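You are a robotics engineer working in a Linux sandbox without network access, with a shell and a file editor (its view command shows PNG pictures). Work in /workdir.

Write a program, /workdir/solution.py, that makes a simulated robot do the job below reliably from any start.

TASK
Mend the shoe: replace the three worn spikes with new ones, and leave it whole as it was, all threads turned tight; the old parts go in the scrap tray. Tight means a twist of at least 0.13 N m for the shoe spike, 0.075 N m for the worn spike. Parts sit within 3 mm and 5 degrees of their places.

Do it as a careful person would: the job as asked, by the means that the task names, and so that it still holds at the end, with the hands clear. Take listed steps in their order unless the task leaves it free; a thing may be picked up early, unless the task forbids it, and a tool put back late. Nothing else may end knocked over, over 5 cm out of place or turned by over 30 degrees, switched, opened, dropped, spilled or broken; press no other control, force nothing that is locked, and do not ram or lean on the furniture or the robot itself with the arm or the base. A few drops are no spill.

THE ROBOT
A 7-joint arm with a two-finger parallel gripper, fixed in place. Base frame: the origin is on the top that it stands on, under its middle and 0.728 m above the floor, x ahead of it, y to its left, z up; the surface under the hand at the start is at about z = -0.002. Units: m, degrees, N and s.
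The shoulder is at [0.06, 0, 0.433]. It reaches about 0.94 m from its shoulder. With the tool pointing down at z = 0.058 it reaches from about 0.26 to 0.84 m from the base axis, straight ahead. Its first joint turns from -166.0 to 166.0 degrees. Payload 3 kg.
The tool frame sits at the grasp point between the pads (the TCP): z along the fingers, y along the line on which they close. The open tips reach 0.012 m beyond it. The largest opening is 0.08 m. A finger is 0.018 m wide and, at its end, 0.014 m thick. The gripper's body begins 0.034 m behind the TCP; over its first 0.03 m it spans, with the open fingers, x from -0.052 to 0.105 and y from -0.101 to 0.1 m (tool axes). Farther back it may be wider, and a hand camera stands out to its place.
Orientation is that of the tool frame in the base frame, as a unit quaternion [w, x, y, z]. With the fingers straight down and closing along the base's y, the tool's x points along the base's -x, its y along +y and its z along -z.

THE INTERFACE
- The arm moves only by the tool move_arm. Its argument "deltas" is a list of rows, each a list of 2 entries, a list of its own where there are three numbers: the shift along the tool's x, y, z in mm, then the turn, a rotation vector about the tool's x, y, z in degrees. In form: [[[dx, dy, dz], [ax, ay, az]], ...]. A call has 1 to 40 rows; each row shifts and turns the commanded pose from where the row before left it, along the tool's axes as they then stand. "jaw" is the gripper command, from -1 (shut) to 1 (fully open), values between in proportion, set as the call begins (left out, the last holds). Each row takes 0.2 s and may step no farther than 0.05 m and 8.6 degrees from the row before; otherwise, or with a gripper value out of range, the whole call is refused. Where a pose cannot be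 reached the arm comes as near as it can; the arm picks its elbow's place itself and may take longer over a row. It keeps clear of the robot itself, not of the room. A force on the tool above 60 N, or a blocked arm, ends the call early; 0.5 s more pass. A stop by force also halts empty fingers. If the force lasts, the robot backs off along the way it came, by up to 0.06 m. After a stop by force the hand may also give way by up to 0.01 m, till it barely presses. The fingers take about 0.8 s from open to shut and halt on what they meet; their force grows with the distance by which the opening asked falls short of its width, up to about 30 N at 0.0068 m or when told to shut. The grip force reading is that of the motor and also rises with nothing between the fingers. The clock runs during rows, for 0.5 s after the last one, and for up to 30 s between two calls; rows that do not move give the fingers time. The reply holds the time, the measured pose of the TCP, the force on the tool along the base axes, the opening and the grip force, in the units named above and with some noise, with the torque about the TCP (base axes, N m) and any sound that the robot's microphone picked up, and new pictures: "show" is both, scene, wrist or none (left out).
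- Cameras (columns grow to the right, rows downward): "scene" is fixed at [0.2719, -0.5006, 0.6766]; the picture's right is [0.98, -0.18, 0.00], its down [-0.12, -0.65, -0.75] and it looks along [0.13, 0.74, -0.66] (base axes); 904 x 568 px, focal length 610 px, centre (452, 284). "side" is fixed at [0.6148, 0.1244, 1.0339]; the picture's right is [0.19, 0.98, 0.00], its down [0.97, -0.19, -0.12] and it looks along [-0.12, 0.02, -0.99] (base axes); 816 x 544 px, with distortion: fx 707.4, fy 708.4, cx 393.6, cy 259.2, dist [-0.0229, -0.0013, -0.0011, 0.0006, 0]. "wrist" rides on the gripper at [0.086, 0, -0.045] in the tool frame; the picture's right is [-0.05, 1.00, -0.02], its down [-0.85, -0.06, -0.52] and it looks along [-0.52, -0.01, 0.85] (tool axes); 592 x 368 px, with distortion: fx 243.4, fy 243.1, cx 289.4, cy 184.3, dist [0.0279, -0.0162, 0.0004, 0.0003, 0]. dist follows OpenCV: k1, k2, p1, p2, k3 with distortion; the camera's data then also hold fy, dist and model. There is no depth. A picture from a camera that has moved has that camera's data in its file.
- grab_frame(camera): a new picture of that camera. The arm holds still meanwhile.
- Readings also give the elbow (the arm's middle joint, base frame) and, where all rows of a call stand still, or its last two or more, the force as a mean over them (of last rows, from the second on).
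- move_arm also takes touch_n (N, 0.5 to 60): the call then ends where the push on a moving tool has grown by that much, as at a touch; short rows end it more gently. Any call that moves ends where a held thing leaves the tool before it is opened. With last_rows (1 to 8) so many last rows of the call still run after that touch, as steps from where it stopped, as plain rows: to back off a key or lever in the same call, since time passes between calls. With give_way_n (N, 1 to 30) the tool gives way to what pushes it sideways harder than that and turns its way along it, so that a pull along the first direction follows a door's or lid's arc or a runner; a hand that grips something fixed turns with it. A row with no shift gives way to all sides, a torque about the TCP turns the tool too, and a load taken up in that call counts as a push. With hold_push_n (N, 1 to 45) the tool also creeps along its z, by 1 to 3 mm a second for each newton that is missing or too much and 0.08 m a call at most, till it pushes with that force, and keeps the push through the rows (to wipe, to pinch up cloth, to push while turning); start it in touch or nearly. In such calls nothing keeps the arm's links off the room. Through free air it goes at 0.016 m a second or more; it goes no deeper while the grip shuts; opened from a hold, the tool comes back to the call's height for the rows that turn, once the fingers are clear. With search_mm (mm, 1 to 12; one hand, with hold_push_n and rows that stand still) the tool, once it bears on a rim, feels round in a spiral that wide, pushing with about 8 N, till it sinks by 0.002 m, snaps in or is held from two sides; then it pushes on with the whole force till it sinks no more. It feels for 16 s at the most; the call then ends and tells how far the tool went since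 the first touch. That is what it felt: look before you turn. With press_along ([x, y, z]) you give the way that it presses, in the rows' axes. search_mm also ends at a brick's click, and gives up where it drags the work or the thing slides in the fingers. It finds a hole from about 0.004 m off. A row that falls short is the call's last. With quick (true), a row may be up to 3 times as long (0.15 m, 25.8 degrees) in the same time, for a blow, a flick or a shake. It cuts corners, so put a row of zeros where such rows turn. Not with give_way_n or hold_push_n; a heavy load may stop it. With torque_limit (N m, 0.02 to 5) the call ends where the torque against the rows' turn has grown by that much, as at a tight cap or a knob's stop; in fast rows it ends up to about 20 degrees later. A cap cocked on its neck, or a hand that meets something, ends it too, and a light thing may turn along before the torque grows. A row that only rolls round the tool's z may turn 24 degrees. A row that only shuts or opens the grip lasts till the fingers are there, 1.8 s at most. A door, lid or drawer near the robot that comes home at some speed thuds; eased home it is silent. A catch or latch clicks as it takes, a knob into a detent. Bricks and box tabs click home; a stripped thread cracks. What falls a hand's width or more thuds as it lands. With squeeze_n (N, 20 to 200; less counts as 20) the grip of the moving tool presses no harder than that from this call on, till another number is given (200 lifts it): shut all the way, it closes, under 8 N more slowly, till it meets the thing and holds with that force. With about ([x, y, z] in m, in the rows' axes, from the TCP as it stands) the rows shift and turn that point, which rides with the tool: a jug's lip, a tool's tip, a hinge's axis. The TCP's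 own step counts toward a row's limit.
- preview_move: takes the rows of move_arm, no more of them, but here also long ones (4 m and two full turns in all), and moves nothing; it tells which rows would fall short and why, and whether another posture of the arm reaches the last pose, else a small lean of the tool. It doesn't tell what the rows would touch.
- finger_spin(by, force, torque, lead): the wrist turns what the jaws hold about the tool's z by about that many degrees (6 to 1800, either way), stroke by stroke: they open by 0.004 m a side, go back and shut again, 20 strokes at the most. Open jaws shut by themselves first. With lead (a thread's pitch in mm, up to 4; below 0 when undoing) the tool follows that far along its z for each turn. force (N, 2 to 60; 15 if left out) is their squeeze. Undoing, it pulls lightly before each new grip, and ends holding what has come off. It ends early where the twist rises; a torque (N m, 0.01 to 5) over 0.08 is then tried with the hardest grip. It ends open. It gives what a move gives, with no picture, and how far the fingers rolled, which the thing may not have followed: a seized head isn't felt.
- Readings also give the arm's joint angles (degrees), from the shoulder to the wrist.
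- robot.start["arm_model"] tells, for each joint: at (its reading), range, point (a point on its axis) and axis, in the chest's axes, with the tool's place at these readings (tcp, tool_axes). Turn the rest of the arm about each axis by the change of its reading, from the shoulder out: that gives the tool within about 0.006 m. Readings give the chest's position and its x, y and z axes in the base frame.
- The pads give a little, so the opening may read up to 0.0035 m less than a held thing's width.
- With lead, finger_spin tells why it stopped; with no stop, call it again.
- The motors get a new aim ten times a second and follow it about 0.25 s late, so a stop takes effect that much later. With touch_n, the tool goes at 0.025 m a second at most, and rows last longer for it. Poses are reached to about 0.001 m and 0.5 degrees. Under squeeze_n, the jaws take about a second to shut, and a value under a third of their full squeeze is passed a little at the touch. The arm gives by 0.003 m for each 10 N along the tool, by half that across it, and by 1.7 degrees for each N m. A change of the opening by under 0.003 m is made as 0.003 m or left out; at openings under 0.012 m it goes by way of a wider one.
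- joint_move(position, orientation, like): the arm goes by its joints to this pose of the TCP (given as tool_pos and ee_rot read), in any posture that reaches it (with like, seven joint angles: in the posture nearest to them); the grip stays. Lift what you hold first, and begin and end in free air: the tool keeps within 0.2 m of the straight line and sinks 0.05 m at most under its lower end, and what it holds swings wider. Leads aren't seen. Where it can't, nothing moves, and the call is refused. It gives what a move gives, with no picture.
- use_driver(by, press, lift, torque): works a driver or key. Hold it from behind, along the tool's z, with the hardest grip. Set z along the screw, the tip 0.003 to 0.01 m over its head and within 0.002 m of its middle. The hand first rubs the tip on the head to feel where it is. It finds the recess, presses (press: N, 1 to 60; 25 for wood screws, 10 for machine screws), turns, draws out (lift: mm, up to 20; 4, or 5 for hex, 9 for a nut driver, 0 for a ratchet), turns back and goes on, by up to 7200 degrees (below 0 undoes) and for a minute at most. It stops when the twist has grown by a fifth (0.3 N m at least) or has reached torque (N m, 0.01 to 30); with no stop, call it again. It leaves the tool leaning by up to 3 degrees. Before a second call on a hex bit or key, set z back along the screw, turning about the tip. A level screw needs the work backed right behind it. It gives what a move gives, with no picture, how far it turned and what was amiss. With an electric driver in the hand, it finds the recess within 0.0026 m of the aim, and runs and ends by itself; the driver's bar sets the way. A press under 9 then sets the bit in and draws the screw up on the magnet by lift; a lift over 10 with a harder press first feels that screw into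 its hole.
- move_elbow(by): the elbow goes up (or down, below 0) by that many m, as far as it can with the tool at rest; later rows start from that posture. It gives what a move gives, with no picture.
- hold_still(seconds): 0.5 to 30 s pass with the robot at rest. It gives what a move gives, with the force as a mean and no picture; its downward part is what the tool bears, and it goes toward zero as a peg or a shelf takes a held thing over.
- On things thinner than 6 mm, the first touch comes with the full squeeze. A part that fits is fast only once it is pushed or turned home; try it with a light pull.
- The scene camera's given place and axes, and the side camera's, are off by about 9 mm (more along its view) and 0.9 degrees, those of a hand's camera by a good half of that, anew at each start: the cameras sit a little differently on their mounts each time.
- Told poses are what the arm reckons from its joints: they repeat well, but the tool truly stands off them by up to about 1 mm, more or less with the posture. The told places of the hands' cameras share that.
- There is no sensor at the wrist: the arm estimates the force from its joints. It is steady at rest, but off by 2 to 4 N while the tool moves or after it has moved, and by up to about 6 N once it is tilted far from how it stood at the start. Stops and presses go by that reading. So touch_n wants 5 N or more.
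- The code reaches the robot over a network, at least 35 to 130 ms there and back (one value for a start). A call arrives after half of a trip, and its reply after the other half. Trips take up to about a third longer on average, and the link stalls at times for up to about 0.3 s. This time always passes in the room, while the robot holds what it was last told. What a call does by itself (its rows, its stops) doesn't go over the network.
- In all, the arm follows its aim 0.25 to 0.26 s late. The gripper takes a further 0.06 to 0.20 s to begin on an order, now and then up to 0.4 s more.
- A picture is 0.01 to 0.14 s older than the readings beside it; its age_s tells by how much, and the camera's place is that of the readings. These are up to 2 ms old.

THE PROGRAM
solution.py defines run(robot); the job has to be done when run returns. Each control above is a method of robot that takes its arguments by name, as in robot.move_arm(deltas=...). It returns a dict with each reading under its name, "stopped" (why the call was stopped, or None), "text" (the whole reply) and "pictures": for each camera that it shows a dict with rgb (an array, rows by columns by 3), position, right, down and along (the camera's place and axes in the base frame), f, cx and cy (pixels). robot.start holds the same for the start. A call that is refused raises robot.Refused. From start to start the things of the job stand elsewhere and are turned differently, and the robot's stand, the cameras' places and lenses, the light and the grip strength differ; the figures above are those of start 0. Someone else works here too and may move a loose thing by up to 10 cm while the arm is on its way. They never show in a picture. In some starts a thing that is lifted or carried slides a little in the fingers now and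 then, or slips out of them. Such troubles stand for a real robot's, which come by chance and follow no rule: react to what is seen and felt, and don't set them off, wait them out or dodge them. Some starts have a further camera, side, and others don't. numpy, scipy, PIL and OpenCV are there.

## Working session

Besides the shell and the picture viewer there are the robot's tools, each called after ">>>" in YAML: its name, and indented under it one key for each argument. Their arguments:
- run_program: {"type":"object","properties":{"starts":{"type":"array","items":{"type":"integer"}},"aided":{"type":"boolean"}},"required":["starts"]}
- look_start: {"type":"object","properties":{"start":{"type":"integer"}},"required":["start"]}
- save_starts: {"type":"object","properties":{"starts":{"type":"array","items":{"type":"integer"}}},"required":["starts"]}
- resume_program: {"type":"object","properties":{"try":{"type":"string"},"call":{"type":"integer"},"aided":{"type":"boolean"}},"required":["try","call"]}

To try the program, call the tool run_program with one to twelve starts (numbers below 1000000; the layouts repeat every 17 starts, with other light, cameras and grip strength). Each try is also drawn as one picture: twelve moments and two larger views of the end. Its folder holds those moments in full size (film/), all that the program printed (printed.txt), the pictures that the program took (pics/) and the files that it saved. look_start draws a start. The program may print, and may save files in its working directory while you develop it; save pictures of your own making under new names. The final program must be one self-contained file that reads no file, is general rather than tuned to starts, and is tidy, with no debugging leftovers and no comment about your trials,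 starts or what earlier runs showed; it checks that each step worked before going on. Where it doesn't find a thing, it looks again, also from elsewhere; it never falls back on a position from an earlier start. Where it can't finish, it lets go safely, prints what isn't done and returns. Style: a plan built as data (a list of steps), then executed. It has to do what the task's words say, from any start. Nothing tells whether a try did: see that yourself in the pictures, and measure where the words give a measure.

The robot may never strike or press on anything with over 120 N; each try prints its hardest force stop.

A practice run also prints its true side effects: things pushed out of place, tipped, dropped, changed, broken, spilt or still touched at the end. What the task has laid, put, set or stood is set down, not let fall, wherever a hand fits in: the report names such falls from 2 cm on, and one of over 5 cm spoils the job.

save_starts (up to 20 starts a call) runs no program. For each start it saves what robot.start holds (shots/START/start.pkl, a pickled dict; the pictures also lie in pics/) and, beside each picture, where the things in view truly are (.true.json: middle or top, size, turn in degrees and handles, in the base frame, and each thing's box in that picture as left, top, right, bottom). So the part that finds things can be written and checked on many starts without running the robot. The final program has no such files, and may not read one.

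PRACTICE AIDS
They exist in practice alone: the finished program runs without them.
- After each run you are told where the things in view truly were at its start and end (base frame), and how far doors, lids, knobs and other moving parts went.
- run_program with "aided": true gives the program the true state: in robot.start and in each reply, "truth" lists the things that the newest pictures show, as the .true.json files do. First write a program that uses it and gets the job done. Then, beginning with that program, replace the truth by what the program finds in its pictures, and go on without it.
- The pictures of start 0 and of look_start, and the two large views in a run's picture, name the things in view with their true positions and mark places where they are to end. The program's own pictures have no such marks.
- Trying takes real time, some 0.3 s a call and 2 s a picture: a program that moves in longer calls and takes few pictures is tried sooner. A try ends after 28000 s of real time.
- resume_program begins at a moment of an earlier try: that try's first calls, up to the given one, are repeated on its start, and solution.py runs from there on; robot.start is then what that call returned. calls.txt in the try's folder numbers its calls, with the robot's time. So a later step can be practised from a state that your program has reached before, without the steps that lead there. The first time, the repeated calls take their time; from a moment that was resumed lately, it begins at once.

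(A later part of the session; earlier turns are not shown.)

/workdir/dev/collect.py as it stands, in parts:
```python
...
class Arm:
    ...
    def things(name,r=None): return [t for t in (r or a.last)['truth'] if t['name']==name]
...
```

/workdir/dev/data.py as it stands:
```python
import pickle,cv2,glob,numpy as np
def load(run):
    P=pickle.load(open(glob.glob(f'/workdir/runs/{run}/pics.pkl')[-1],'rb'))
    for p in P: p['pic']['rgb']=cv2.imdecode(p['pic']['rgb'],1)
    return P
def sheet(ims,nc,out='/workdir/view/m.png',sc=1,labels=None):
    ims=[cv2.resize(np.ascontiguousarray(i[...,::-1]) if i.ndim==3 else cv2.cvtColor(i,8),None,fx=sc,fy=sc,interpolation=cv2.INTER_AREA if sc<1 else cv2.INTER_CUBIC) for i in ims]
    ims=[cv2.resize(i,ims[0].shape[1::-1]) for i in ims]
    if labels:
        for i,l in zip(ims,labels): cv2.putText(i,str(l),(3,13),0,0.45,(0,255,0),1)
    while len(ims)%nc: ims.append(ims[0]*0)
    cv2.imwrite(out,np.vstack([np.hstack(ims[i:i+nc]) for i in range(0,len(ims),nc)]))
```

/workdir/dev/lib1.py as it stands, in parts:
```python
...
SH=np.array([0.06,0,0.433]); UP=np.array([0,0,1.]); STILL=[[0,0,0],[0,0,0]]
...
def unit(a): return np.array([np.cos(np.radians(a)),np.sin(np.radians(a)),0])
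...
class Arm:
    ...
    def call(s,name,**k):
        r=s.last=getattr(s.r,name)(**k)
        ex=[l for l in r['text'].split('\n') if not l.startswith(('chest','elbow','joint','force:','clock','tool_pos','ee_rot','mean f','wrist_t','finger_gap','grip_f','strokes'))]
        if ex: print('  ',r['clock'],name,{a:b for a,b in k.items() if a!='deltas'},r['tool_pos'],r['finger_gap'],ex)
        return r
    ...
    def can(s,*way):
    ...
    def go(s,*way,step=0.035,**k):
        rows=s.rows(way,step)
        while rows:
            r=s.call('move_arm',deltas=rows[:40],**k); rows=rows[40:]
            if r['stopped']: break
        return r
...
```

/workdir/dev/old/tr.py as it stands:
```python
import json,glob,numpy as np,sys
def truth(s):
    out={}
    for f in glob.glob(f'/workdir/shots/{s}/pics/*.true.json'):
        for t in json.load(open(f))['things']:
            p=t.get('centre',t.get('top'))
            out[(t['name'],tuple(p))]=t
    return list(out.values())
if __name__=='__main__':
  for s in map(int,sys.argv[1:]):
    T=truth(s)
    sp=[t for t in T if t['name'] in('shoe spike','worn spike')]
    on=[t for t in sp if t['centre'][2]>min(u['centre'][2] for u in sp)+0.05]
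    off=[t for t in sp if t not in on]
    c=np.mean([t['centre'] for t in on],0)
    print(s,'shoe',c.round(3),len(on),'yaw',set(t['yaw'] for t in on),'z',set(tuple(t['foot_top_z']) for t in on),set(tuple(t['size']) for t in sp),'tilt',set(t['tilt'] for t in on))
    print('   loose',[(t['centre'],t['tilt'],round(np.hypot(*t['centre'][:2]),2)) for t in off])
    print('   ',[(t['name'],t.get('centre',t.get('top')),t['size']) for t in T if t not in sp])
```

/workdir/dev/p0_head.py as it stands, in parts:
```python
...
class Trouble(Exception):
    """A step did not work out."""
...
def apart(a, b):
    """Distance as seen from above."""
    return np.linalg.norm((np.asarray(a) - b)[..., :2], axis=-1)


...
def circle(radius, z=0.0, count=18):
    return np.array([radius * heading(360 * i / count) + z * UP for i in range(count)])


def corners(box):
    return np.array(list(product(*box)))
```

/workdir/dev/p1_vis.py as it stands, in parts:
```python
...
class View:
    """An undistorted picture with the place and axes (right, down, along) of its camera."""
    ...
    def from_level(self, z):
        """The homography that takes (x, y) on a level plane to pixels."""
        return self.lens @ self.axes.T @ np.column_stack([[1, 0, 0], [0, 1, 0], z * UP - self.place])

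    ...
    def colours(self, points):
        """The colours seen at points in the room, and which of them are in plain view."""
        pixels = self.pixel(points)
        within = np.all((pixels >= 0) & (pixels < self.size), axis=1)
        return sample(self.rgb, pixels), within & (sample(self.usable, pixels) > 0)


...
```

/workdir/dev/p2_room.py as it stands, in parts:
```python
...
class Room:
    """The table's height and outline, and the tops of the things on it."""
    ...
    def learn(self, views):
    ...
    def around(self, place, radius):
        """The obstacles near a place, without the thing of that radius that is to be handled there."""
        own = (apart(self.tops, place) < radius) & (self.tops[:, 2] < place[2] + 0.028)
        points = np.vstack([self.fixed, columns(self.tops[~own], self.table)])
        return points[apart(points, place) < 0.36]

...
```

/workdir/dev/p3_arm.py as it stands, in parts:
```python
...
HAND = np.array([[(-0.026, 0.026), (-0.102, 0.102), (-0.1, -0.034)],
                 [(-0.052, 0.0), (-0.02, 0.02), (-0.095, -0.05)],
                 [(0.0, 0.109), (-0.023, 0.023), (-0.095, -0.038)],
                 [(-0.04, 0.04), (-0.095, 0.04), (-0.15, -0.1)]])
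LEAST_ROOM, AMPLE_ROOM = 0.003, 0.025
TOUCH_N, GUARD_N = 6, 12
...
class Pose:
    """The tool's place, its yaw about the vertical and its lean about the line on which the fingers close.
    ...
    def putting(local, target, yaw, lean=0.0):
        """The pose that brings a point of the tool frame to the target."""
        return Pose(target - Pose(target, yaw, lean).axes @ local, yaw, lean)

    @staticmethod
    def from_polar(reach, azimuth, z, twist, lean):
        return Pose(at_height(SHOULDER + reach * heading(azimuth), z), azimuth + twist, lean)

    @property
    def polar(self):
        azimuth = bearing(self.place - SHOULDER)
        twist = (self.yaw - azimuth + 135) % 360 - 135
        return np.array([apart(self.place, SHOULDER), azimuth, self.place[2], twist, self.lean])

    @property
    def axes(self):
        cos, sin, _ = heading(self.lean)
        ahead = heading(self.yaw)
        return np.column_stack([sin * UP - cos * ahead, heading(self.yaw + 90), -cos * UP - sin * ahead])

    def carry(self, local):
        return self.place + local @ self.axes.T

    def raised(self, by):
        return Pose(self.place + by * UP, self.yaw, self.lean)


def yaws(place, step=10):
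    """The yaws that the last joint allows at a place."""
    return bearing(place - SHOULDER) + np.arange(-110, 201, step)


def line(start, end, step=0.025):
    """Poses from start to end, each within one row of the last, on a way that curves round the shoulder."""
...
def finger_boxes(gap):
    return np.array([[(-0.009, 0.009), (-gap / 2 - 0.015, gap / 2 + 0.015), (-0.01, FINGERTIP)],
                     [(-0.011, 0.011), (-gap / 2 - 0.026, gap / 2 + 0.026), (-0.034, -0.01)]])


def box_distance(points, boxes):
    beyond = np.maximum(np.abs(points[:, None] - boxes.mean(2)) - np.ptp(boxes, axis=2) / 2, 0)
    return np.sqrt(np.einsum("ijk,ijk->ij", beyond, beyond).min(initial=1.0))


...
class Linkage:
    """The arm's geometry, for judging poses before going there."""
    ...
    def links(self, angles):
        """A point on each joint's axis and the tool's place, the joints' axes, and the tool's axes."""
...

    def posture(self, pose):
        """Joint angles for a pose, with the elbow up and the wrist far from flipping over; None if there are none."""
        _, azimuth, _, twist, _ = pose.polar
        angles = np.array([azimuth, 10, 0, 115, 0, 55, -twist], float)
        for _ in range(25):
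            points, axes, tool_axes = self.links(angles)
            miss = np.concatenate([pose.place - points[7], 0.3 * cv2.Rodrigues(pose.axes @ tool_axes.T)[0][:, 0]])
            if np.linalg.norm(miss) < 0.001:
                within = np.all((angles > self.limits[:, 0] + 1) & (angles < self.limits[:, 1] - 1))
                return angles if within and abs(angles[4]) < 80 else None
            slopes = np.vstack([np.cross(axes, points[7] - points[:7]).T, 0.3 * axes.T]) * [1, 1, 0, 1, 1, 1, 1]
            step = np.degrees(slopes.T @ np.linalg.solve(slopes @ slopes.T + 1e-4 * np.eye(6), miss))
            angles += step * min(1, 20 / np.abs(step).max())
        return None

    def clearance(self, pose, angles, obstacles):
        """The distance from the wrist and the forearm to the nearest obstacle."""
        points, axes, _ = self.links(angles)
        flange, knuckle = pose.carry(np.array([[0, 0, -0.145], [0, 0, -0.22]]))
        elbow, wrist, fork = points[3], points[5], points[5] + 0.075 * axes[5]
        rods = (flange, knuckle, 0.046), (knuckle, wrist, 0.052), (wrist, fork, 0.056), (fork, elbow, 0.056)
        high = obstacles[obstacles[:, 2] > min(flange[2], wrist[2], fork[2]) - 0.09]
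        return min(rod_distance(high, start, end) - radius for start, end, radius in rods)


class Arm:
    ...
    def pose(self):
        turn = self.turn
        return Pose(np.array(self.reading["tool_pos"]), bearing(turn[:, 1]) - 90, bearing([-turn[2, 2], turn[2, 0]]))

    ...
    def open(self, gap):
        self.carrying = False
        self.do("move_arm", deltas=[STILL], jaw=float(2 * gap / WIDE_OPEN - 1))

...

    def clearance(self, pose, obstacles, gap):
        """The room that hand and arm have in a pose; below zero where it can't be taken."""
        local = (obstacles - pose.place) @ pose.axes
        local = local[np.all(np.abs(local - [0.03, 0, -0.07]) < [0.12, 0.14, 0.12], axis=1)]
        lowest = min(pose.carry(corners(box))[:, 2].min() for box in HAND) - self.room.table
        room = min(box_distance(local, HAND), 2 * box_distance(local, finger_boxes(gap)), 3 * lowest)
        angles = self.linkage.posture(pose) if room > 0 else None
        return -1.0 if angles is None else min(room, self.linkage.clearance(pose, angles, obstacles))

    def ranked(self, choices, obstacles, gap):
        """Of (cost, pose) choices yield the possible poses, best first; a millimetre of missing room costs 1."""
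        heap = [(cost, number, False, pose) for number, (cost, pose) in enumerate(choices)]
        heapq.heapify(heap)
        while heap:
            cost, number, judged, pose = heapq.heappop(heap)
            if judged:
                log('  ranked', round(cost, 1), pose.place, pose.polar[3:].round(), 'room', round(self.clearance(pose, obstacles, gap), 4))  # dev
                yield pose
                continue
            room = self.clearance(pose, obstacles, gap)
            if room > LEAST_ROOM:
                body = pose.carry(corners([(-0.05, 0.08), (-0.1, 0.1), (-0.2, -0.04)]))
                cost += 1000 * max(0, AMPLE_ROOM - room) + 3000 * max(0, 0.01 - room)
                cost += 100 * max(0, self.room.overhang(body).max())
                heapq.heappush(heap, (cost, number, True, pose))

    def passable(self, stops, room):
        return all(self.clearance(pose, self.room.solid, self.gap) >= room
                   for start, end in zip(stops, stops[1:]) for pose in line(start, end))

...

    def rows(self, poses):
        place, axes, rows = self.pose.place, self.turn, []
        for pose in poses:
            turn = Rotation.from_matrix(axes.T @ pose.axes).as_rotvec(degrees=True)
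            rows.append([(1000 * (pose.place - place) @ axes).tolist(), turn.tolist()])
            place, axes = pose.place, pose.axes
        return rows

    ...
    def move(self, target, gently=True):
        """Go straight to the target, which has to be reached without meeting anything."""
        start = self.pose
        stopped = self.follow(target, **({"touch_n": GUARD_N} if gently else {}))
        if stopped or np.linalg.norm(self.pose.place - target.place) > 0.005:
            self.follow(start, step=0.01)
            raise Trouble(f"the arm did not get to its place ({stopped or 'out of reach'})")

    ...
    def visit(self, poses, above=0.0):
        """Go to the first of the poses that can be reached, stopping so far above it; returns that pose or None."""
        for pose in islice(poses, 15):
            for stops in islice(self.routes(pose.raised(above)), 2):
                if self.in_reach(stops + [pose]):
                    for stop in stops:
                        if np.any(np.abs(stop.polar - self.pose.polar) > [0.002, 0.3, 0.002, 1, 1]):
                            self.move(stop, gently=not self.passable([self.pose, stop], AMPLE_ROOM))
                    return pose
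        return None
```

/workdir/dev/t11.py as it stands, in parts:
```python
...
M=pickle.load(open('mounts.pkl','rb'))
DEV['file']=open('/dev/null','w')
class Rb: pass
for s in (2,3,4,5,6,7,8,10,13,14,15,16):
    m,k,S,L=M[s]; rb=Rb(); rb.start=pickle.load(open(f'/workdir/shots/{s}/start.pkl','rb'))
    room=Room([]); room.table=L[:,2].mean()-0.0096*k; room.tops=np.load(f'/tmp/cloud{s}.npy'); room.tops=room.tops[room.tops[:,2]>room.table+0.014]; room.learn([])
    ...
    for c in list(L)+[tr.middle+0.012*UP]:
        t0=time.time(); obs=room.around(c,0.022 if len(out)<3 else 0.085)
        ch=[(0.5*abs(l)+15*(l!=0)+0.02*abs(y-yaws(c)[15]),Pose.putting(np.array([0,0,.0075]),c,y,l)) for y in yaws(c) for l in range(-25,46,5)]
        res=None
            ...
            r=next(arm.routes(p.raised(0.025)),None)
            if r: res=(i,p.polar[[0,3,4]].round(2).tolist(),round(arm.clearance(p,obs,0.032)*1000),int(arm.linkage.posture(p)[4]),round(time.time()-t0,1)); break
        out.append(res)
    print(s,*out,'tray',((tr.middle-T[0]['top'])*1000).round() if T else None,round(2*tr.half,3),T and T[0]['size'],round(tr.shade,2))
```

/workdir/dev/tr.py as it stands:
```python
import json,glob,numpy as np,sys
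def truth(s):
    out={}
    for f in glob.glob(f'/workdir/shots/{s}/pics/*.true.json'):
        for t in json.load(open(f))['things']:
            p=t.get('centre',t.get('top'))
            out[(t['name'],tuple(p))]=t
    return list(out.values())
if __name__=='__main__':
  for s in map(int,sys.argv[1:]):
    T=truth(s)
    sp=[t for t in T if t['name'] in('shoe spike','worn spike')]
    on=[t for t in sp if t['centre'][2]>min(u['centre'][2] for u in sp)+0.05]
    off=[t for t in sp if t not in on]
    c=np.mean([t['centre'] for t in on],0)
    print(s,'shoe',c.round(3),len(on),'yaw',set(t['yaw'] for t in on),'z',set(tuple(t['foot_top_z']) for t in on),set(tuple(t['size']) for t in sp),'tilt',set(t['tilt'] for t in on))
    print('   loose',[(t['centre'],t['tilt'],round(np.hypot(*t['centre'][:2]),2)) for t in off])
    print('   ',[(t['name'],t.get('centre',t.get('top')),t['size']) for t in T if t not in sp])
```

```bash
cd /workdir/dev
cat > t12.py <<'E'
from p3_arm import *
from data import *
RUNS={1:'007_start1',2:'007_start2',5:'007_start5',**{s:'008_start%d'%s for s in (3,4,6,7,8,9,10,11,13,14,15,16)}}
M=pickle.load(open('mounts.pkl','rb'))
def draw(C,c,half=0.5,px=0.0025):
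    n=int(2*half/px); im=np.zeros((n,n,3),np.uint8)+60
    C=C[np.argsort(C[:,2])]
    col=cv2.applyColorMap(np.clip(C[:,2]/0.33*255,0,255).astype(np.uint8)[None],cv2.COLORMAP_TURBO)[0,:,::-1]
    uv=lambda p:(int(n/2-(p[1]-c[1])/px),int(n/2-(p[0]-c[0])/px))
    for p,k in zip(C,col): cv2.circle(im,uv(p),1,k.tolist(),-1)
    cv2.circle(im,uv(c),int(0.011/px),(255,255,255))
    return im
if __name__=='__main__':
  ims=[]
  for s,i in ((5,2),(6,2),(8,2),(10,2),(13,0),(14,2)):
    m,k,S,L=M[s]; c=L[i]; C=np.load(f'/tmp/cloud{s}.npy'); print(s,c)
    ims.append(draw(C,c,0.12,0.0006))
    V=[View(p['pic'],m) for p in load(RUNS[s]) if p['tag'] in('survey','local')]
    v=min((v for v in V if v.colours(c[None])[1][0]),key=lambda v:apart(v.place,c))
    A=np.array([[0,-0.0006,c[0]+0.12],[-0.0006,0,c[1]+0.12],[0,0,1]])
    im=cv2.warpPerspective(v.rgb,v.from_level(S[0,2]-0.01)@A,(400,400),flags=cv2.INTER_LINEAR|cv2.WARP_INVERSE_MAP).astype(np.uint8)
    cv2.circle(im,(200,200),18,(255,255,255)); ims.append(im)
  sheet(ims,4)
E
python t12.py
```

```text
5 [0.4128 0.4315 0.0095]
6 [0.179  0.2655 0.0028]
8 [0.2804 0.5022 0.0049]
10 [0.2721 0.2132 0.0062]
13 [0.6534 0.5526 0.0064]
14 [0.1709 0.3099 0.0059]
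```

View /workdir/view/m.png

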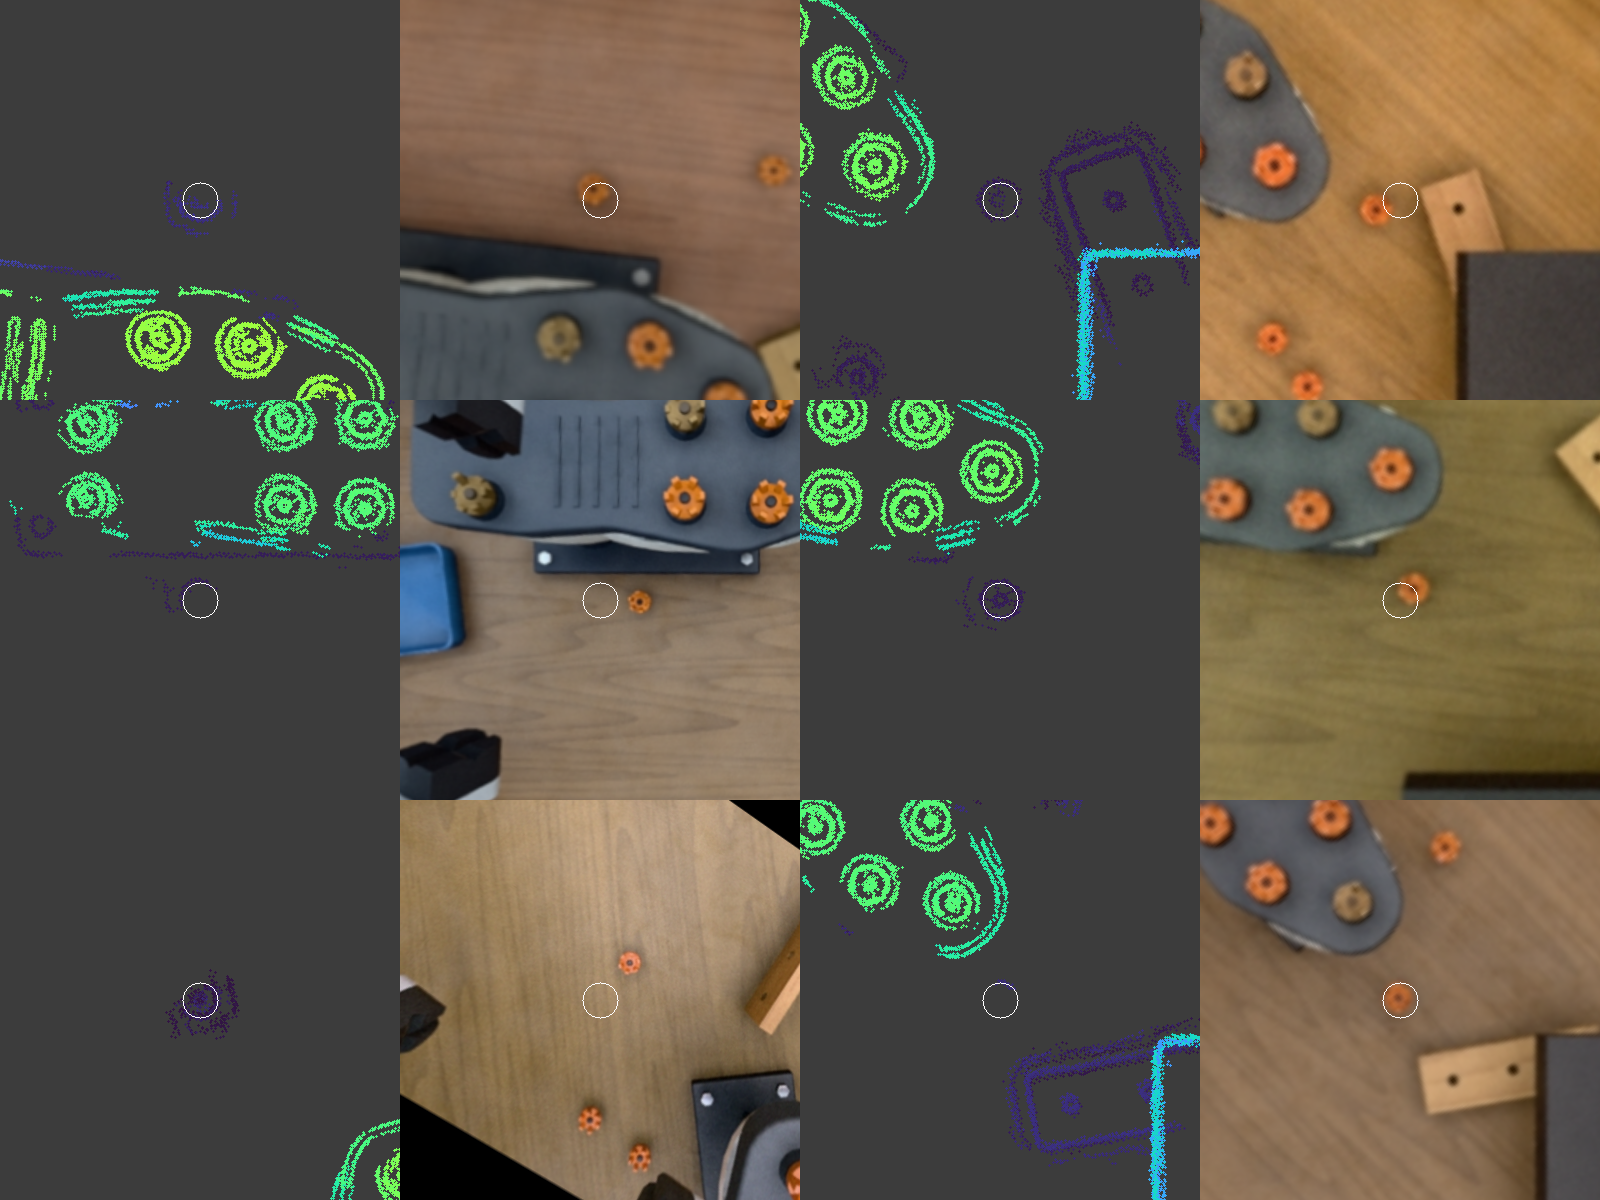

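```bash
cd /workdir/dev && cat > t13.py <<'E'
from t12 import *
DEV['file']=open('/dev/null','w')
class Rb: pass
for s,i in ((5,2),(6,2),(8,2),(10,2),(13,0),(14,2),(16,0),(4,0)):
    m,k,S,L=M[s]; rb=Rb(); rb.start=pickle.load(open(f'/workdir/shots/{s}/start.pkl','rb')); c=L[i]
    room=Room([]); room.table=L[:,2].mean()-0.0096*k; room.tops=np.load(f'/tmp/cloud{s}.npy'); room.tops=room.tops[room.tops[:,2]>room.table+0.014]; room.learn([])
    arm=Arm(rb,room); obs=room.around(c,0.022); rows=[]
    for y in yaws(c,5):
        for l in range(-30,51,5):
            p=Pose.putting(np.array([0,0,.0075]),c,y,l); loc=(obs-p.place)@p.axes; a=arm.linkage.posture(p)
            v=[box_distance(loc,HAND[[j]]) for j in range(4)]+[2*box_distance(loc,finger_boxes(0.0222*k+.009)),3*(min(p.carry(corners(b))[:,2].min() for b in HAND)-room.table),arm.linkage.clearance(p,a,obs) if a is not None else 0.999]
            rows.append([*p.polar[3:],min(v)*1000,*np.array(v)*1000,*(a[[3,4,5]] if a is not None else [0,0,0])])
    R=np.array(rows).round().astype(int); R=R[np.argsort(-R[:,2],kind='stable')]
    print(s,p.polar[:2]); print(R[R[:,10]!=0][:3]); print(' noIK',R[R[:,10]==0][:1])
E
python t13.py
```

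```text
5 [ 0.5519 50.5259]
[[-110    0    0    0   38    0    0    4  159    2  116    0   14]
 [-110    5    0    0   41    0    0    4  151    5  116   21   13]
 [-110   10    0    0   44    0    0    3  143    7  115   40   15]]
 noIK [[-110  -25    0    0   15    0    0    2   20  999    0    0    0]]
6 [ 0.2855 65.4554]
[[-110    0    0    0   12   12    0    0  154    4  159    0  -23]
 [-110    5    0    0   12   10    0    0  147    5  159  -11  -26]
 [-105   -5    0    0   12   15    0    0  137    0  158   13  -21]]
 noIK [[-111  -25    0    0   12   12    0    0   15  999    0    0    0]]
8 [ 0.543  66.0923]
[[104  50   7  46  78   7  85  48  20 105 108 -79  51]
 [ 99  50   6  42  77   6  74  47  20 104 106 -74  53]
 [ 94  50   5  37  74   5  63  44  20 103 104 -68  55]]
 noIK [[-70 -25  12  26  12  54  41  48  14 999   0   0   0]]
10 [ 0.2954 44.7725]
[[-110   -5    0    0   19   17    0    0  137   10  157   15  -18]
 [-110    0    0    0   19   17    0    0  154    9  158    0  -21]
 [-110    5    0    0   19   16    0    0  147    6  159  -12  -24]]
 noIK [[  0 -20   4   7  10   4  21  39  46 999   0   0   0]]
13 [ 0.8055 42.8186]
[[-35 -15  -2  29  93  39  14 169  79  -2  29 -12  46]
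 [145  15  -2  29  61  92  44 169 132  -2  29 -12  46]
 [-30 -15  -4  32  93  28  21 174  79  -4  34 -11  43]]
 noIK [[180 -10  85  89  85 134 105 224 110 999   0   0   0]]
14 [ 0.3237 69.9634]
[[  74   35    1    4   31    2   30    1   80   55  140  -68   35]
 [-110   -5    0    0    9   17    0    0  136    8  153   19  -14]
 [-110    0    0    0    9   13    0    0  153    4  155    0  -17]]
 noIK [[-111  -25    0    0   10   28    9    4   14  999    0    0    0]]
16 [  0.2144 -22.3411]
[[-54  50   6   8  51  50  21   6  23  80 145  45  44]
 [-54  45   5   7  51  49  18   5  43  78 148  50  38]
 [ 65   5   5  14  44  10  50   5 148  59 167   8 -32]]
 noIK [[-105  -15   10   13   47   12   19   10   78  999    0    0    0]]
4 [ 0.2331 49.6595]
[[126 -25  17  37  24  32  54  87  17  69 151  79  21]
 [131 -25  17  45  25  25  57  93  17  70 151  75  20]
 [136 -25  17  41  24  18  52  87  17  69 151  70  19]]
 noIK [[130 -20  19  41  19  28  47  90  48 999   0   0   0]]
```

```bash
cd /workdir/dev && cat lib1.py > ../solution.py && cat >> ../solution.py <<'E'
def run(robot):
    a=Arm(robot); f=open('log.txt','w')
    def J(): return np.round(a.last['joint angles']).astype(int).tolist()
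    def P(r,z): return np.r_[(SH+r*unit(-20))[:2],z]
    a.go((P(0.4,0.35),-20,0)); home=list(a.last['joint angles']); hp,hq=a.last['tool_pos'],a.last['ee_rot']
    for r,rho,lean in ((0.30,-45,-20),(0.30,30,-10),(0.32,-70,-20),(0.24,130,-25),(0.42,90,15),(0.42,140,-8),(0.54,-70,-25),(0.22,60,10),(0.35,90,45)):
        y=rho-20; top=(P(max(r,0.32),0.22),y,0)
        a.go(top); print('case',r,rho,lean,J(),'preview',a.can((P(r,0.22),y,lean),(P(r,0.05),y,lean)),file=f)
        for z in (0.22,0.16,0.10,0.05,0.22):
            a.go((P(r,z),y,lean),step=0.02); print('  ',z,J(),((a.p-P(r,z))*1000).round(),a.last['elbow'][2],a.last['stopped'],file=f)
        a.go(top); print('   top',J(),file=f)
        a.go((P(0.4,0.35),y,0))
        a.call('move_elbow',by=0.2); print('   elbow',J(),file=f)
        a.call('joint_move',position=hp,orientation=hq,like=home); print('   home',J(),file=f)
    f.close(); print(' '*1500)
E
```

```text
(no output)
```

>>> run_program:
  starts: [0]
  aided: true

```text
start 0: the program ran to its end; ended at 159 s after 100 calls; force stops 0; side effects: none; picture: runs/009_start0/film.png
truly, at the start (base frame, m): shoe spike middle [0.456, 0.077, 0.126], turned -140.0 degrees; shoe spike middle [0.403, -0.151, 0.004], turned 35.0 degrees; shoe spike middle [0.503, 0.085, 0.126], turned -140.0 degrees; shoe spike middle [0.507, 0.15, 0.126], turned -140.0 degrees; shoe spike middle [0.536, 0.115, 0.126], turned -140.0 degrees; shoe spike middle [0.329, 0.197, 0.004], turned -67.0 degrees; shoe spike middle [0.339, 0.119, 0.004], turned -105.0 degrees; worn spike middle [0.593, 0.22, 0.126], turned -140.0 degrees; worn spike middle [0.471, 0.123, 0.126], turned -140.0 degrees; worn spike middle [0.621, 0.187, 0.126], turned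 -140.0 degrees; spike scrap top [0.669, 0.345, 0.001], turned -130.0 degrees; spike block middle [0.379, -0.016, 0.004], turned -84.0 degrees
truly, at the end (base frame, m): shoe spike middle [0.456, 0.077, 0.126], turned -140.0 degrees; shoe spike middle [0.403, -0.151, 0.004], turned 35.0 degrees; shoe spike middle [0.503, 0.085, 0.126], turned -140.0 degrees; shoe spike middle [0.507, 0.15, 0.126], turned -140.0 degrees; shoe spike middle [0.536, 0.115, 0.126], turned -140.0 degrees; shoe spike middle [0.329, 0.197, 0.004], turned -67.0 degrees; shoe spike middle [0.339, 0.119, 0.004], turned -105.0 degrees; worn spike middle [0.593, 0.22, 0.126], turned -140.0 degrees; worn spike middle [0.471, 0.123, 0.126], turned -140.0 degrees; worn spike middle [0.621, 0.187, 0.126], turned -140.0 degrees; spike scrap top [0.669, 0.345, 0.001], turned -130.0 degrees; spike block middle [0.379, -0.016, 0.004], turned -84.0 degrees; masking tape middle [0.35, -0.394, 0.01], turned -134.0 degrees
 6.0e+01  1.0e+01] ll short: row 3 (row 3: joint 4 at its end (1 is at the shoulder); short by 0.028 m and 3.0 degrees; another posture of the arm reaches the last pose)
   126.6 move_arm {} [0.2898, -0.0841, 0.2198] 0.08 ['out of reach, approached as far as the arm can: row 5 (row 5: joint 4 at its end (1 is at the shoulder); short by 0.008 m and 1.0 degrees)']
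   127.6 move_arm {} [0.2865, -0.082, 0.2053] 0.08 ['out of reach, approached as far as the arm can: row 2 (row 2: joint 2, 4 at its end (1 is at the shoulder); short by 0.017 m and 1.0 degrees)']
   132.6 move_arm {} [0.2664, -0.0758, 0.1482] 0.08 ['out of reach, approached as far as the arm can: row 6 (row 6: joint 4 at its end (1 is at the shoulder); short by 0.015 m and 0.0 degrees)']
   137.9 move_elbow {'by': 0.2} [0.4355, -0.1374, 0.3496] 0.08 ['out of reach, approached as far as the arm can: row 1']
   156.0 move_elbow {'by': 0.2} [0.4356, -0.1363, 0.3495] 0.08 ['out of reach, approached as far as the arm can: row 1']
```

```bash
cd /workdir && cat $(ls -d runs/* | tail -1)/log.txt
```

```text
case 0.3 -45 -20 [-12, -11, -10, 170, -6, 21, 48] preview True
   0.22 [-16, -14, -13, 173, -78, 15, 112] [ 0. -0.  0.] 0.7589 None
   0.16 [-46, -9, 18, 171, -83, 9, 119] [ 0. -0. 45.] 0.757 None
   0.1 [-50, -9, 23, 171, -82, 9, 118] [  0.  -0. 105.] 0.757 None
   0.05 [-56, -9, 28, 171, -83, 8, 120] [ -0.  -0. 153.] 0.756 None
   0.22 [-24, -13, -3, 174, -76, 14, 111] [-0.  1.  0.] 0.7598 None
   top [8, -12, -33, 170, -18, 21, 57]
   elbow [-9, -19, -11, 152, -5, 47, 49]
   home [-3, -20, -18, 152, -8, 47, 6]
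case 0.3 30 -10 [0, -12, -24, 170, -13, 21, -21] preview True
   0.22 [-55, -18, 49, 174, 64, 18, -77] [ 1. -1.  1.] 0.75 None
   0.16 [-49, 12, 42, 161, 104, -5, -122] [0. 0. 0.] 0.7309 None
   0.1 [-13, 24, 2, 150, 138, 4, -159] [ 1. -0. -1.] 0.69 None
   0.05 [-7, 34, -5, 146, 142, 11, -163] [-0.  0.  0.] 0.651 None
   0.22 [-57, -19, 52, 174, 66, 19, -79] [-2.  1.  0.] 0.7481 None
   top [-73, -19, 64, 168, 40, 26, -57]
   elbow [-47, -21, 28, 152, 13, 48, -40]
   home [-4, -20, -16, 152, -7, 47, 6]
case 0.32 -70 -20 [-16, -11, -4, 170, -2, 20, 72] preview True
   0.22 [-38, -11, 19, 170, -50, 20, 118] [ 1. -0.  0.] 0.7581 None
   0.16 [-54, -9, 36, 170, -49, 18, 118] [ 1. -1. 49.] 0.7559 None
   0.1 [-54, -9, 35, 170, -49, 18, 118] [  0.  -0. 109.] 0.756 None
   0.05 [-54, -9, 35, 170, -49, 18, 118] [  0.  -0. 159.] 0.756 None
   0.22 [-50, -13, 33, 171, -42, 18, 113] [-1. -0. -1.] 0.756 None
   top [-25, -11, 6, 171, 3, 20, 68]
   elbow [-25, -19, 5, 152, 2, 47, 68]
   home [-4, -20, -16, 152, -7, 47, 5]
case 0.24 130 -25 [14, -13, -40, 170, -24, 22, -114] preview True
   0.22 [18, -26, -58, 172, -9, 43, -134] [0. 1. 0.] 0.737 None
   0.16 [62, -9, -94, 171, 14, 29, -154] [-0. -1.  0.] 0.7439 None
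   0.1 [102, -24, -142, 168, -8, 15, -141] [ 1. -0.  1.] 0.6951 None
   0.05 [116, -35, -157, 162, -14, 8, -139] [-0.  0. -1.] 0.6469 None
   0.22 [17, -25, -56, 173, -8, 43, -136] [-0.  0.  0.] 0.7379 None
   top [14, -13, -40, 170, -23, 22, -114]
   elbow [2, -21, -23, 152, -11, 48, -122]
   home [-6, -20, -15, 152, -7, 47, 5]
case 0.42 90 15 [4, 4, -24, 152, 4, 24, -93] preview True
   0.22 [10, 4, -27, 151, -29, 29, -62] [-0. -0.  1.] 0.743 None
   0.16 [10, 17, -27, 150, -24, 18, -63] [ 1.  2. -1.] 0.715 None
   0.1 [8, 29, -25, 147, -22, 9, -62] [-1. -0. -0.] 0.6751 None
   0.05 [6, 38, -22, 143, -21, 4, -60] [ 0.  0. -0.] 0.634 None
   0.22 [11, 4, -29, 151, -29, 28, -62] [-1.  0.  0.] 0.743 None
   top [5, 4, -25, 153, 4, 24, -93]
   elbow [5, -21, -26, 152, -12, 48, -81]
   home [-5, -20, -15, 152, -7, 47, 5]
case 0.42 140 -8 [10, 4, -29, 153, 4, 24, -143] preview True
   0.22 [7, 6, -28, 148, 14, 34, -153] [ 0. -0. -0.] 0.7399 None
   0.16 [7, 17, -24, 146, 28, 27, -163] [-1. -1.  0.] 0.7141 None
   0.1 [0, 28, -16, 142, 38, 21, -171] [0. 0. 0.] 0.6759 None
   0.05 [-6, 36, -8, 138, 44, 15, -177] [-1. -0.  0.] 0.64 None
   0.22 [9, 6, -29, 148, 14, 34, -152] [-0.  1. -0.] 0.7409 None
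   top [11, 4, -30, 153, 5, 24, -143]
   elbow [-9, -20, -12, 152, -5, 47, -136]
   home [-5, -20, -15, 152, -7, 47, 5]
case 0.54 -70 -25 [-5, 19, -14, 129, 9, 33, 64] preview True
   0.22 [20, 22, -36, 133, -29, 25, 102] [ 0. -0.  0.] 0.7019 None
   0.16 [17, 31, -33, 131, -26, 19, 103] [-0. -0. -0.] 0.6681 None
   0.1 [17, 42, -32, 128, -19, 12, 101] [0. 0. 0.] 0.623 None
   0.05 [16, 50, -30, 125, -14, 8, 100] [ 0. -0. -1.] 0.5801 None
   0.22 [29, 24, -44, 133, -19, 24, 95] [-0.  1.  1.] 0.697 None
   top [2, 20, -21, 129, 13, 33, 61]
   elbow [2, -20, -23, 152, -11, 48, 78]
   home [-4, -20, -16, 152, -7, 47, 6]
case 0.22 60 10 [4, -11, -28, 170, -15, 20, -50] preview False
   0.22 [-70, -96, 95, 174, 88, 94, -105] [23. -9. -0.] 0.3933 None
   0.16 [-69, -99, 100, 174, 92, 96, -104] [20. -7. 45.] 0.372 None
   0.1 [-76, -78, 123, 170, 110, 70, -104] [0. 1. 0.] 0.4549 None
   0.05 [-81, -82, 132, 164, 119, 68, -105] [-0. -0. -1.] 0.4241 None
   0.22 [-77, -61, 108, 174, 94, 56, -104] [ -0.  -1. -72.] 0.5629 None
   top [-89, -62, 88, 163, 80, 64, -111]
   elbow [-40, -20, 20, 152, 10, 47, -67]
   home [-5, -20, -16, 152, -7, 47, 6]
case 0.35 90 45 [10, -8, -32, 165, -10, 22, -83] preview True
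   0.22 [9, 3, -13, 154, -55, 54, -27] [-0.  0.  0.] 0.7451 None
   0.16 [9, 15, -13, 151, -60, 48, -19] [-0. -1. -0.] 0.7169 None
   0.1 [8, 27, -13, 147, -64, 42, -12] [-1.  0. -1.] 0.6769 None
   0.05 [10, 37, -14, 142, -66, 38, -7] [0. 1. 1.] 0.636 None
   0.22 [10, 3, -14, 154, -56, 54, -28] [-1. -1. -0.] 0.744 None
   top [8, -7, -31, 165, -10, 21, -83]
   elbow [6, -21, -27, 152, -13, 48, -80]
   home [-6, -20, -14, 152, -7, 47, 5]
```

```bash
cd /workdir/dev
cat > t14.py <<'E'
from p3_arm import *
import re
st=pickle.load(open('/workdir/shots/0/start.pkl','rb')); K=Linkage(st)
def posture(pose,angles,gain,rest):
    lo,hi=K.limits.T
    for it in range(12):
        points,axes,tool_axes=K.links(angles)
        miss=np.concatenate([pose.place-points[7],0.3*cv2.Rodrigues(pose.axes@tool_axes.T)[0][:,0]])
        if it and np.linalg.norm(miss)<0.001: return angles
        J=np.vstack([np.cross(axes,points[7]-points[:7]).T,0.3*axes.T])
        pull=np.radians(rest-angles)*gain*(it==0)
        for _ in range(2):
            step=np.degrees(pull+J.T@np.linalg.solve(J@J.T+1e-4*np.eye(6),miss-J@pull))
            free=~(((angles<=lo)&(step<0))|((angles>=hi)&(step>0)))
            if free.all(): break
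            J=J*free
        angles=np.clip(angles+step*min(1,20/np.abs(step).max()),lo,hi)
    return None
L=open('/workdir/runs/009_start0/log.txt').read().split('case ')[1:]
for name,rest in(('start',K.readings),('mid',K.limits.mean(1))):
 for gain in (0,0.02,0.05,0.1,0.2,0.4):
  out=[]
  for c in L:
    r,rho,lean=map(float,c.split()[:3]); Q=[np.array(eval(x),float) for x in re.findall(r'\[-?\d+, [-\d, ]+\]',c)]
    p=Pose.from_polar(max(r,.32),-20,.22,rho,0); q=Q[0]; e=[]
    for z,qt in zip((.22,.16,.1,.05),Q[1:]):
        n=Pose.from_polar(r,-20,z,rho,lean)
        for w in line(p,n,0.02):
            if q is not None: q=posture(w,q,gain,rest)
        p=n; e.append(-1 if q is None else int(abs(q-qt)[4:].max()))
    out.append(e[::3])
  print(name,gain,out)
E
python t14.py
```

```text
start 0 [[2, -1], [125, -1], [1, 37], [1, 6], [1, 2], [0, 0], [1, 10], [-1, -1], [0, 1]]
start 0.02 [[2, -1], [125, -1], [1, 37], [1, 6], [1, 7], [0, 10], [0, 4], [-1, -1], [0, 1]]
start 0.05 [[2, -1], [125, -1], [1, 37], [0, 23], [0, 13], [1, 24], [1, 3], [-1, -1], [0, 1]]
start 0.1 [[2, -1], [125, -1], [1, 37], [2, 50], [0, 20], [1, 43], [2, 14], [-1, -1], [0, 1]]
start 0.2 [[2, -1], [125, -1], [1, 41], [4, 69], [0, 25], [1, 66], [4, 27], [-1, -1], [0, 0]]
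start 0.4 [[2, -1], [125, -1], [1, 39], [9, 73], [0, 28], [2, 80], [7, 34], [-1, -1], [0, 0]]
mid 0 [[2, -1], [125, -1], [1, 37], [1, 6], [1, 2], [0, 0], [1, 10], [-1, -1], [0, 1]]
mid 0.02 [[2, -1], [125, -1], [2, 37], [2, 5], [1, 5], [0, 8], [1, 0], [-1, -1], [0, 2]]
mid 0.05 [[2, -1], [125, -1], [2, 36], [3, 93], [0, 10], [1, 19], [2, 14], [-1, -1], [0, 3]]
mid 0.1 [[2, -1], [125, -1], [3, 49], [4, 87], [0, 14], [1, 35], [5, 33], [-1, -1], [0, 3]]
mid 0.2 [[1, -1], [125, -1], [5, 57], [7, 77], [0, 17], [1, 53], [9, 53], [-1, -1], [0, 2]]
mid 0.4 [[4, -1], [126, -1], [9, 60], [10, 56], [0, 16], [2, 67], [18, 59], [-1, -1], [0, 2]]
```

```bash
cd /workdir/dev && python - <<'E'
s=open('p3_arm.py').read()
a=s.index('    def posture(self, pose):'); b=s.index('    def clearance(self, pose, angles, obstacles):')
s=s[:a]+'''    def posture(self, pose, angles):
        """The joint angles that reach a pose by the least change from the given ones; None if out of range."""
        wanted = pose.axes
        for _ in range(15):
            points, axes, tool_axes = self.links(angles)
            miss = np.concatenate([pose.place - points[7], 0.3 * cv2.Rodrigues(wanted @ tool_axes.T)[0][:, 0]])
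            if np.linalg.norm(miss) < 0.001:
                return angles if np.all((angles > self.limits[:, 0] + 1) & (angles < self.limits[:, 1] - 1)) else None
            slopes = np.vstack([np.cross(axes, points[7] - points[:7]).T, 0.3 * axes.T])
            step = np.degrees(slopes.T @ np.linalg.solve(slopes @ slopes.T + 1e-4 * np.eye(6), miss))
            angles = angles + step * min(1, 20 / np.abs(step).max())
        return None

    def likely_posture(self, pose):
        """The joint angles for a pose, coming from a posture with the elbow up; None if it is out of reach."""
        _, azimuth, _, twist, _ = pose.polar
        for bend, wrist in ((40, -15), (10, 35)):
            angles = self.posture(pose, np.array([azimuth, bend, 0, 180 - bend - wrist, 0, wrist, -twist]))
            if angles is not None:
                return angles
        return None

'''+s[b:]
s=s.replace("rods = (flange, knuckle, 0.046), (knuckle, wrist, 0.052), (wrist, fork, 0.056), (fork, elbow, 0.056)","rods = (flange, knuckle, 0.045), (knuckle, wrist, 0.049), (wrist, fork, 0.051), (fork, elbow, 0.052)")
a=s.index('    def clearance(self, pose, obstacles, gap):'); b=s.index('    def ranked(')
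s=s[:a]+'''    def hand_clearance(self, pose, obstacles, gap):
        local = (obstacles - pose.place) @ pose.axes
        local = local[np.all(np.abs(local - [0.03, 0, -0.07]) < [0.11, 0.13, 0.11], axis=1)]
        lowest = pose.carry(HAND_CORNERS)[:, 2].min() - self.room.table
        return min(box_distance(local, HAND), 2 * box_distance(local, finger_boxes(gap)), 3 * lowest, AMPLE_ROOM)

    def clearance(self, pose, obstacles, gap):
        """The room that hand and arm have in a pose, up to what is ample; zero or less where it can't be taken."""
        room = self.hand_clearance(pose, obstacles, gap)
        angles = self.linkage.likely_posture(pose) if room > 0 else None
        return 0.0 if angles is None else min(room, self.linkage.clearance(pose, angles, obstacles))

'''+s[b:]
s=s.replace("LEAST_ROOM, AMPLE_ROOM =","HAND_CORNERS = np.vstack([corners(box) for box in HAND])\nTRAVEL_HEIGHTS = 0.21, 0.25, 0.31, 0.38, 0.46\nLEAST_ROOM, AMPLE_ROOM =")
s=s.replace("cost += 1000 * max(0, AMPLE_ROOM - room)","cost += 1000 * (AMPLE_ROOM - room)")
a=s.index('    def passable('); b=s.index('    def rows(')
s=s[:a]+'''    def trace(self, stops, angles, room):
        """Follow stops in thought; returns the joint angles at the end, or None where reach or room runs out."""
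        for pose in (pose for start, end in zip(stops, stops[1:]) for pose in line(start, end)):
            if angles is None or self.hand_clearance(pose, self.room.solid, self.gap) < room:
                return None
            before, angles = angles, self.linkage.posture(pose, angles)
            if angles is None or np.abs(angles - before).max() > 35:
                return None
            if self.linkage.clearance(pose, angles, self.room.solid) < room:
                return None
        return angles

    def ascents(self, pose):
        """Yield lists of stops from a pose up to an upright one at an easy reach, the plainest first."""
        height = max(pose.place[2], self.room.table + TRAVEL_HEIGHTS[0])
        for aside in np.vstack([0 * UP, circle(0.05, count=8), circle(0.11, count=12)]):
            for share, lean in product((1.0, 0.55, 0.1), dict.fromkeys([round(pose.lean), 0])):
                between = Pose(pose.place + aside + share * (height - pose.place[2]) * UP, pose.yaw, lean)
                reach, azimuth, _, twist, _ = between.polar
                yield [pose, between, Pose.from_polar(np.clip(reach, 0.34, 0.68), azimuth, height, twist, 0)]

    def room_to_keep(self, pose):
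        """What a way from or to a pose has to keep clear: most of what there is at the pose itself."""
        return 0.7 * self.clearance(pose, self.room.solid, self.gap) - 0.001

    def routes(self, target):
        """Yield lists of stops that lead to the target clear of all things."""
        if self.trace([self.pose, target], self.angles, AMPLE_ROOM) is not None:
            yield [target]
        room_here, room_there = self.room_to_keep(self.pose), self.room_to_keep(target)
        for away in self.ascents(self.pose):
            risen = self.trace(away, self.angles, room_here)
            if risen is not None:
                break
        else:
            raise Trouble("the arm finds no way up from where it is")
        for back in (stops[::-1] for stops in self.ascents(target)):
            if self.trace(back, self.linkage.likely_posture(back[0]), room_there) is None:
                continue
            for height in self.room.table + np.array(TRAVEL_HEIGHTS):
                over = [top.raised(max(0, height - top.place[2])) for top in (away[-1], back[0])]
                angles = self.trace(over, self.trace([away[-1], over[0]], risen, room_here), AMPLE_ROOM)
                if angles is not None:
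                    if self.trace([over[1], *back], angles, room_there) is not None:
                        yield away[1:] + over + back
                    break
            else:
                return

'''+s[b:]
s=s.replace("self.move(stop, gently=not self.passable([self.pose, stop], AMPLE_ROOM))","self.move(stop, gently=self.trace([self.pose, stop], self.angles, AMPLE_ROOM) is None)")
s=s.replace('''    @property
    def gap(self):''','''    @property
    def angles(self):
        return np.array(self.reading["joint angles"])

    @property
    def gap(self):''')
open('p3_arm.py','w').write(s)
s=open('t11.py').read()
s=s.replace("0.022 if","0.026 if").replace("int(arm.linkage.posture(p)[4])","len(r)>1 and (r[-2].polar-p.polar)[[0,1,2,4]].round(2).tolist()").replace("Pose.putting(np.array([0,0,.0075]),c,y,l)) for y","Pose.putting(np.array([x,0,.0075]),c,y,l)) for x in (0,-0.004,0.004) for y").replace("+15*(l!=0)","+15*(l!=0 or x!=0)+1500*abs(x)")
s=s[:s.index("    print(s,*out")]+"    print(s,*[o for o in out if o is None or o[2]<25 or o[-1]>0.6])\n"
open('t11.py','w').write(s)
E
python t11.py
```

```text
2 (0, [0.6, 90.0, 0.0], 9, [0.0, 0.0, 0.19, 0.0], 0.2) (0, [0.81, 200.05, 15.0], 25, False, 1.7)
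3
4 (0, [0.24, 130.47, -20.0], 19, [0.04, -7.96, 0.04, 0.0], 0.6) (0, [0.62, 120.0, 0.0], 11, [0.0, 0.0, 0.19, 0.0], 0.1) (0, [0.81, -20.05, -15.0], 25, [0.0, 0.0, 0.19, 0.0], 1.1)
5
6 (0, [0.35, 140.0, 0.0], 18, [0.0, 0.0, 0.19, 0.0], 0.1) None
7
8 (0, [0.55, -60.29, -25.0], 12, [0.02, 4.7, 0.04, 25.0], 1.1)
10 None
13 (0, [0.81, -40.27, -15.0], 5, [0.0, 0.0, 0.19, 0.0], 5.7) (0, [0.66, 200.0, 0.0], 15, [0.0, 0.0, 0.19, 0.0], 0.1)
14 (0, [0.36, 60.36, -20.0], 19, [0.0, 0.0, 0.19, 0.0], 0.5) None
15 (0, [0.63, 40.0, 0.0], 8, [0.0, 0.0, 0.19, 0.0], 0.3) (0, [0.24, 20.0, 0.0], 23, [0.05, -4.32, 0.12, 0.0], 0.1)
16 (0, [0.22, 70.65, 10.0], 12, [0.05, 4.12, 0.04, 0.0], 0.9) (0, [0.33, 90.0, 0.0], 11, [0.0, 0.0, 0.19, 0.0], 0.1)
```

```bash
cd /workdir/dev && python - <<'E'
s=open('t13.py').read()
s=s.replace("((5,2),(6,2),(8,2),(10,2),(13,0),(14,2),(16,0),(4,0))","((6,2),(10,2),(14,2),(8,2),(13,0))").replace("0.022)","0.026)").replace("linkage.posture(p)","linkage.likely_posture(p)")
s=s.replace("    for y in yaws(c,5):","    for y,dy,dx in product(yaws(c,10),DY,(-.004,.004)):").replace("[0,0,.0075]","[dx,dy,.0075]").replace("finger_boxes(0.0222*k+.009)","finger_boxes(0.08 if dy else 0.0222*k+.009)").replace("else [0,0,0])]","else [0,0,0]),dx*1000,dy*1000]").replace("class Rb","import sys; DY=eval(sys.argv[1])\nclass Rb")
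open('t13.py','w').write(s)
E
(python t13.py '[0]' > /tmp/a & python t13.py '[-.026,.026]' > /tmp/b; wait); cat /tmp/a /tmp/b
```

```text
6 [ 0.2831 65.2741]
[[-111    0    0    0   12   12    0    0  154    4  159    0  -23   -4    0]
 [-111    5    0    0   12   12    0    0  148    6  159   -5  -26   -4    0]
 [-110   10    0    0   12    9    0    0  141    6  160  -10  -27   -4    0]]
 noIK [[-111  -25    0    0   12   12    0    0   10  999    0    0    0   -4    0]]
10 [ 0.293  44.5973]
[[-111  -20    0    0   19   21    0    1   42   16  154   19   -3   -4    0]
 [-111  -15    0    0   19   20    0    0   74   14  155   15   -8   -4    0]
 [-111  -10    0    0   19   19    0    0  105   11  157   10  -13   -4    0]]
 noIK [[  0 -20   5  11   6   5  20  32  50 999   0   0   0   4   0]]
14 [ 0.3213 69.804 ]
[[  70   45    1    3   32    5   38    1   49   41  139   18   29   -4    0]
 [  69   50    1    1   30    5   47    1   29   43  137   16   35   -4    0]
 [-111  -20    0    0   10   30    5    8   41   30  150   17    1   -4    0]]
 noIK [[-111  -25    0    0   10   28   11    4    9  999    0    0    0   -4    0]]
8 [ 0.5406 65.9982]
[[-71 -20  11  25  11  54  35  57  41  56 120  14   7  -4   0]
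 [-61 -20  11  12  11  52  22  51  41  55 121  15   1  -4   0]
 [-91 -25   9  13  12  52  34  46   9  58 114  11  20  -4   0]]
 noIK [[-111  -25    0    0    8   41   21   32    9  999    0    0    0   -4    0]]
13 [ 0.8031 42.7554]
[[-40 -15   5  25  91  50   6 159  76   5  30   2  46  -4   0]
 [140  15   5  25  64  89  47 159 129   5  30   2  46   4   0]
 [-50 -20   0   6  89  45   2 151  45   0  31   3  45  -4   0]]
 noIK [[180 -10  89  92  89 137 109 231 108 999   0   0   0  -4   0]]
6 [ 0.2751 70.3512]
[[-109   10    0    0   14    0    0    0  141    0  156  -10  -23   -4  -26]
 [-109   15    0    0   18    0    0    0  133    9  156  -17  -24   -4  -26]
 [-109   20    0    0   23    0    0    0  124   18  156  -23  -23   -4  -26]]
 noIK [[-113  -25    0    0    0   15    0    0   10  999    0    0    0   -4   26]]
10 [ 0.2849 49.4998]
[[-108   40    0    0    0    0    0    0   69    6  149  -49   -7   -4  -26]
 [-108   45    0    0    0    0    0    0   50   16  148  -53    0   -4  -26]
 [-108   50    0    0    3    0    4    0   30   25  146  -57    9   -4  -26]]
 noIK [[  5 -25   7   7   9  11  26  41  10 999   0   0   0  -4  26]]
14 [ 0.3131 74.2643]
[[165   5   4   5  24  12   4  24 145  27 156   1 -25   4  26]
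 [-82 -25   1   1   6  23  10  10   9  15 149  27  -8  -4 -26]
 [-82 -20   1   1   1  26   9  14  41  25 150  22 -11  -4 -26]]
 noIK [[165  10   9   9  18  12  11  22 135 999   0   0   0   4  26]]
8 [ 0.5321 68.6246]
[[-80 -20  16  20  16  54  43  53  41  58 123  14   9  -4  26]
 [ 79  50  14  16  74  14  58  31  29 103 106   9  44  -4 -26]
 [-79 -25  13  17  13  51  46  38  19  62 122  15  10   4  26]]
 noIK [[-110  -25    0    0    5   23    7    0    9  999    0    0    0   -4  -26]]
13 [ 0.7945 44.5155]
[[ 59 -10  11  12  82  16  38 105 112  11  32  -1  53   4 -26]
 [ 38 -10   9  53  92  10  42 162 112   9  35  -1  48   4 -26]
 [ 49 -10   9  32  86  13  38 132 112   9  35  -1  50   4 -26]]
 noIK [[202 -10  93 102  93 139 104 231 108 999   0   0   0  -4 -26]]
```

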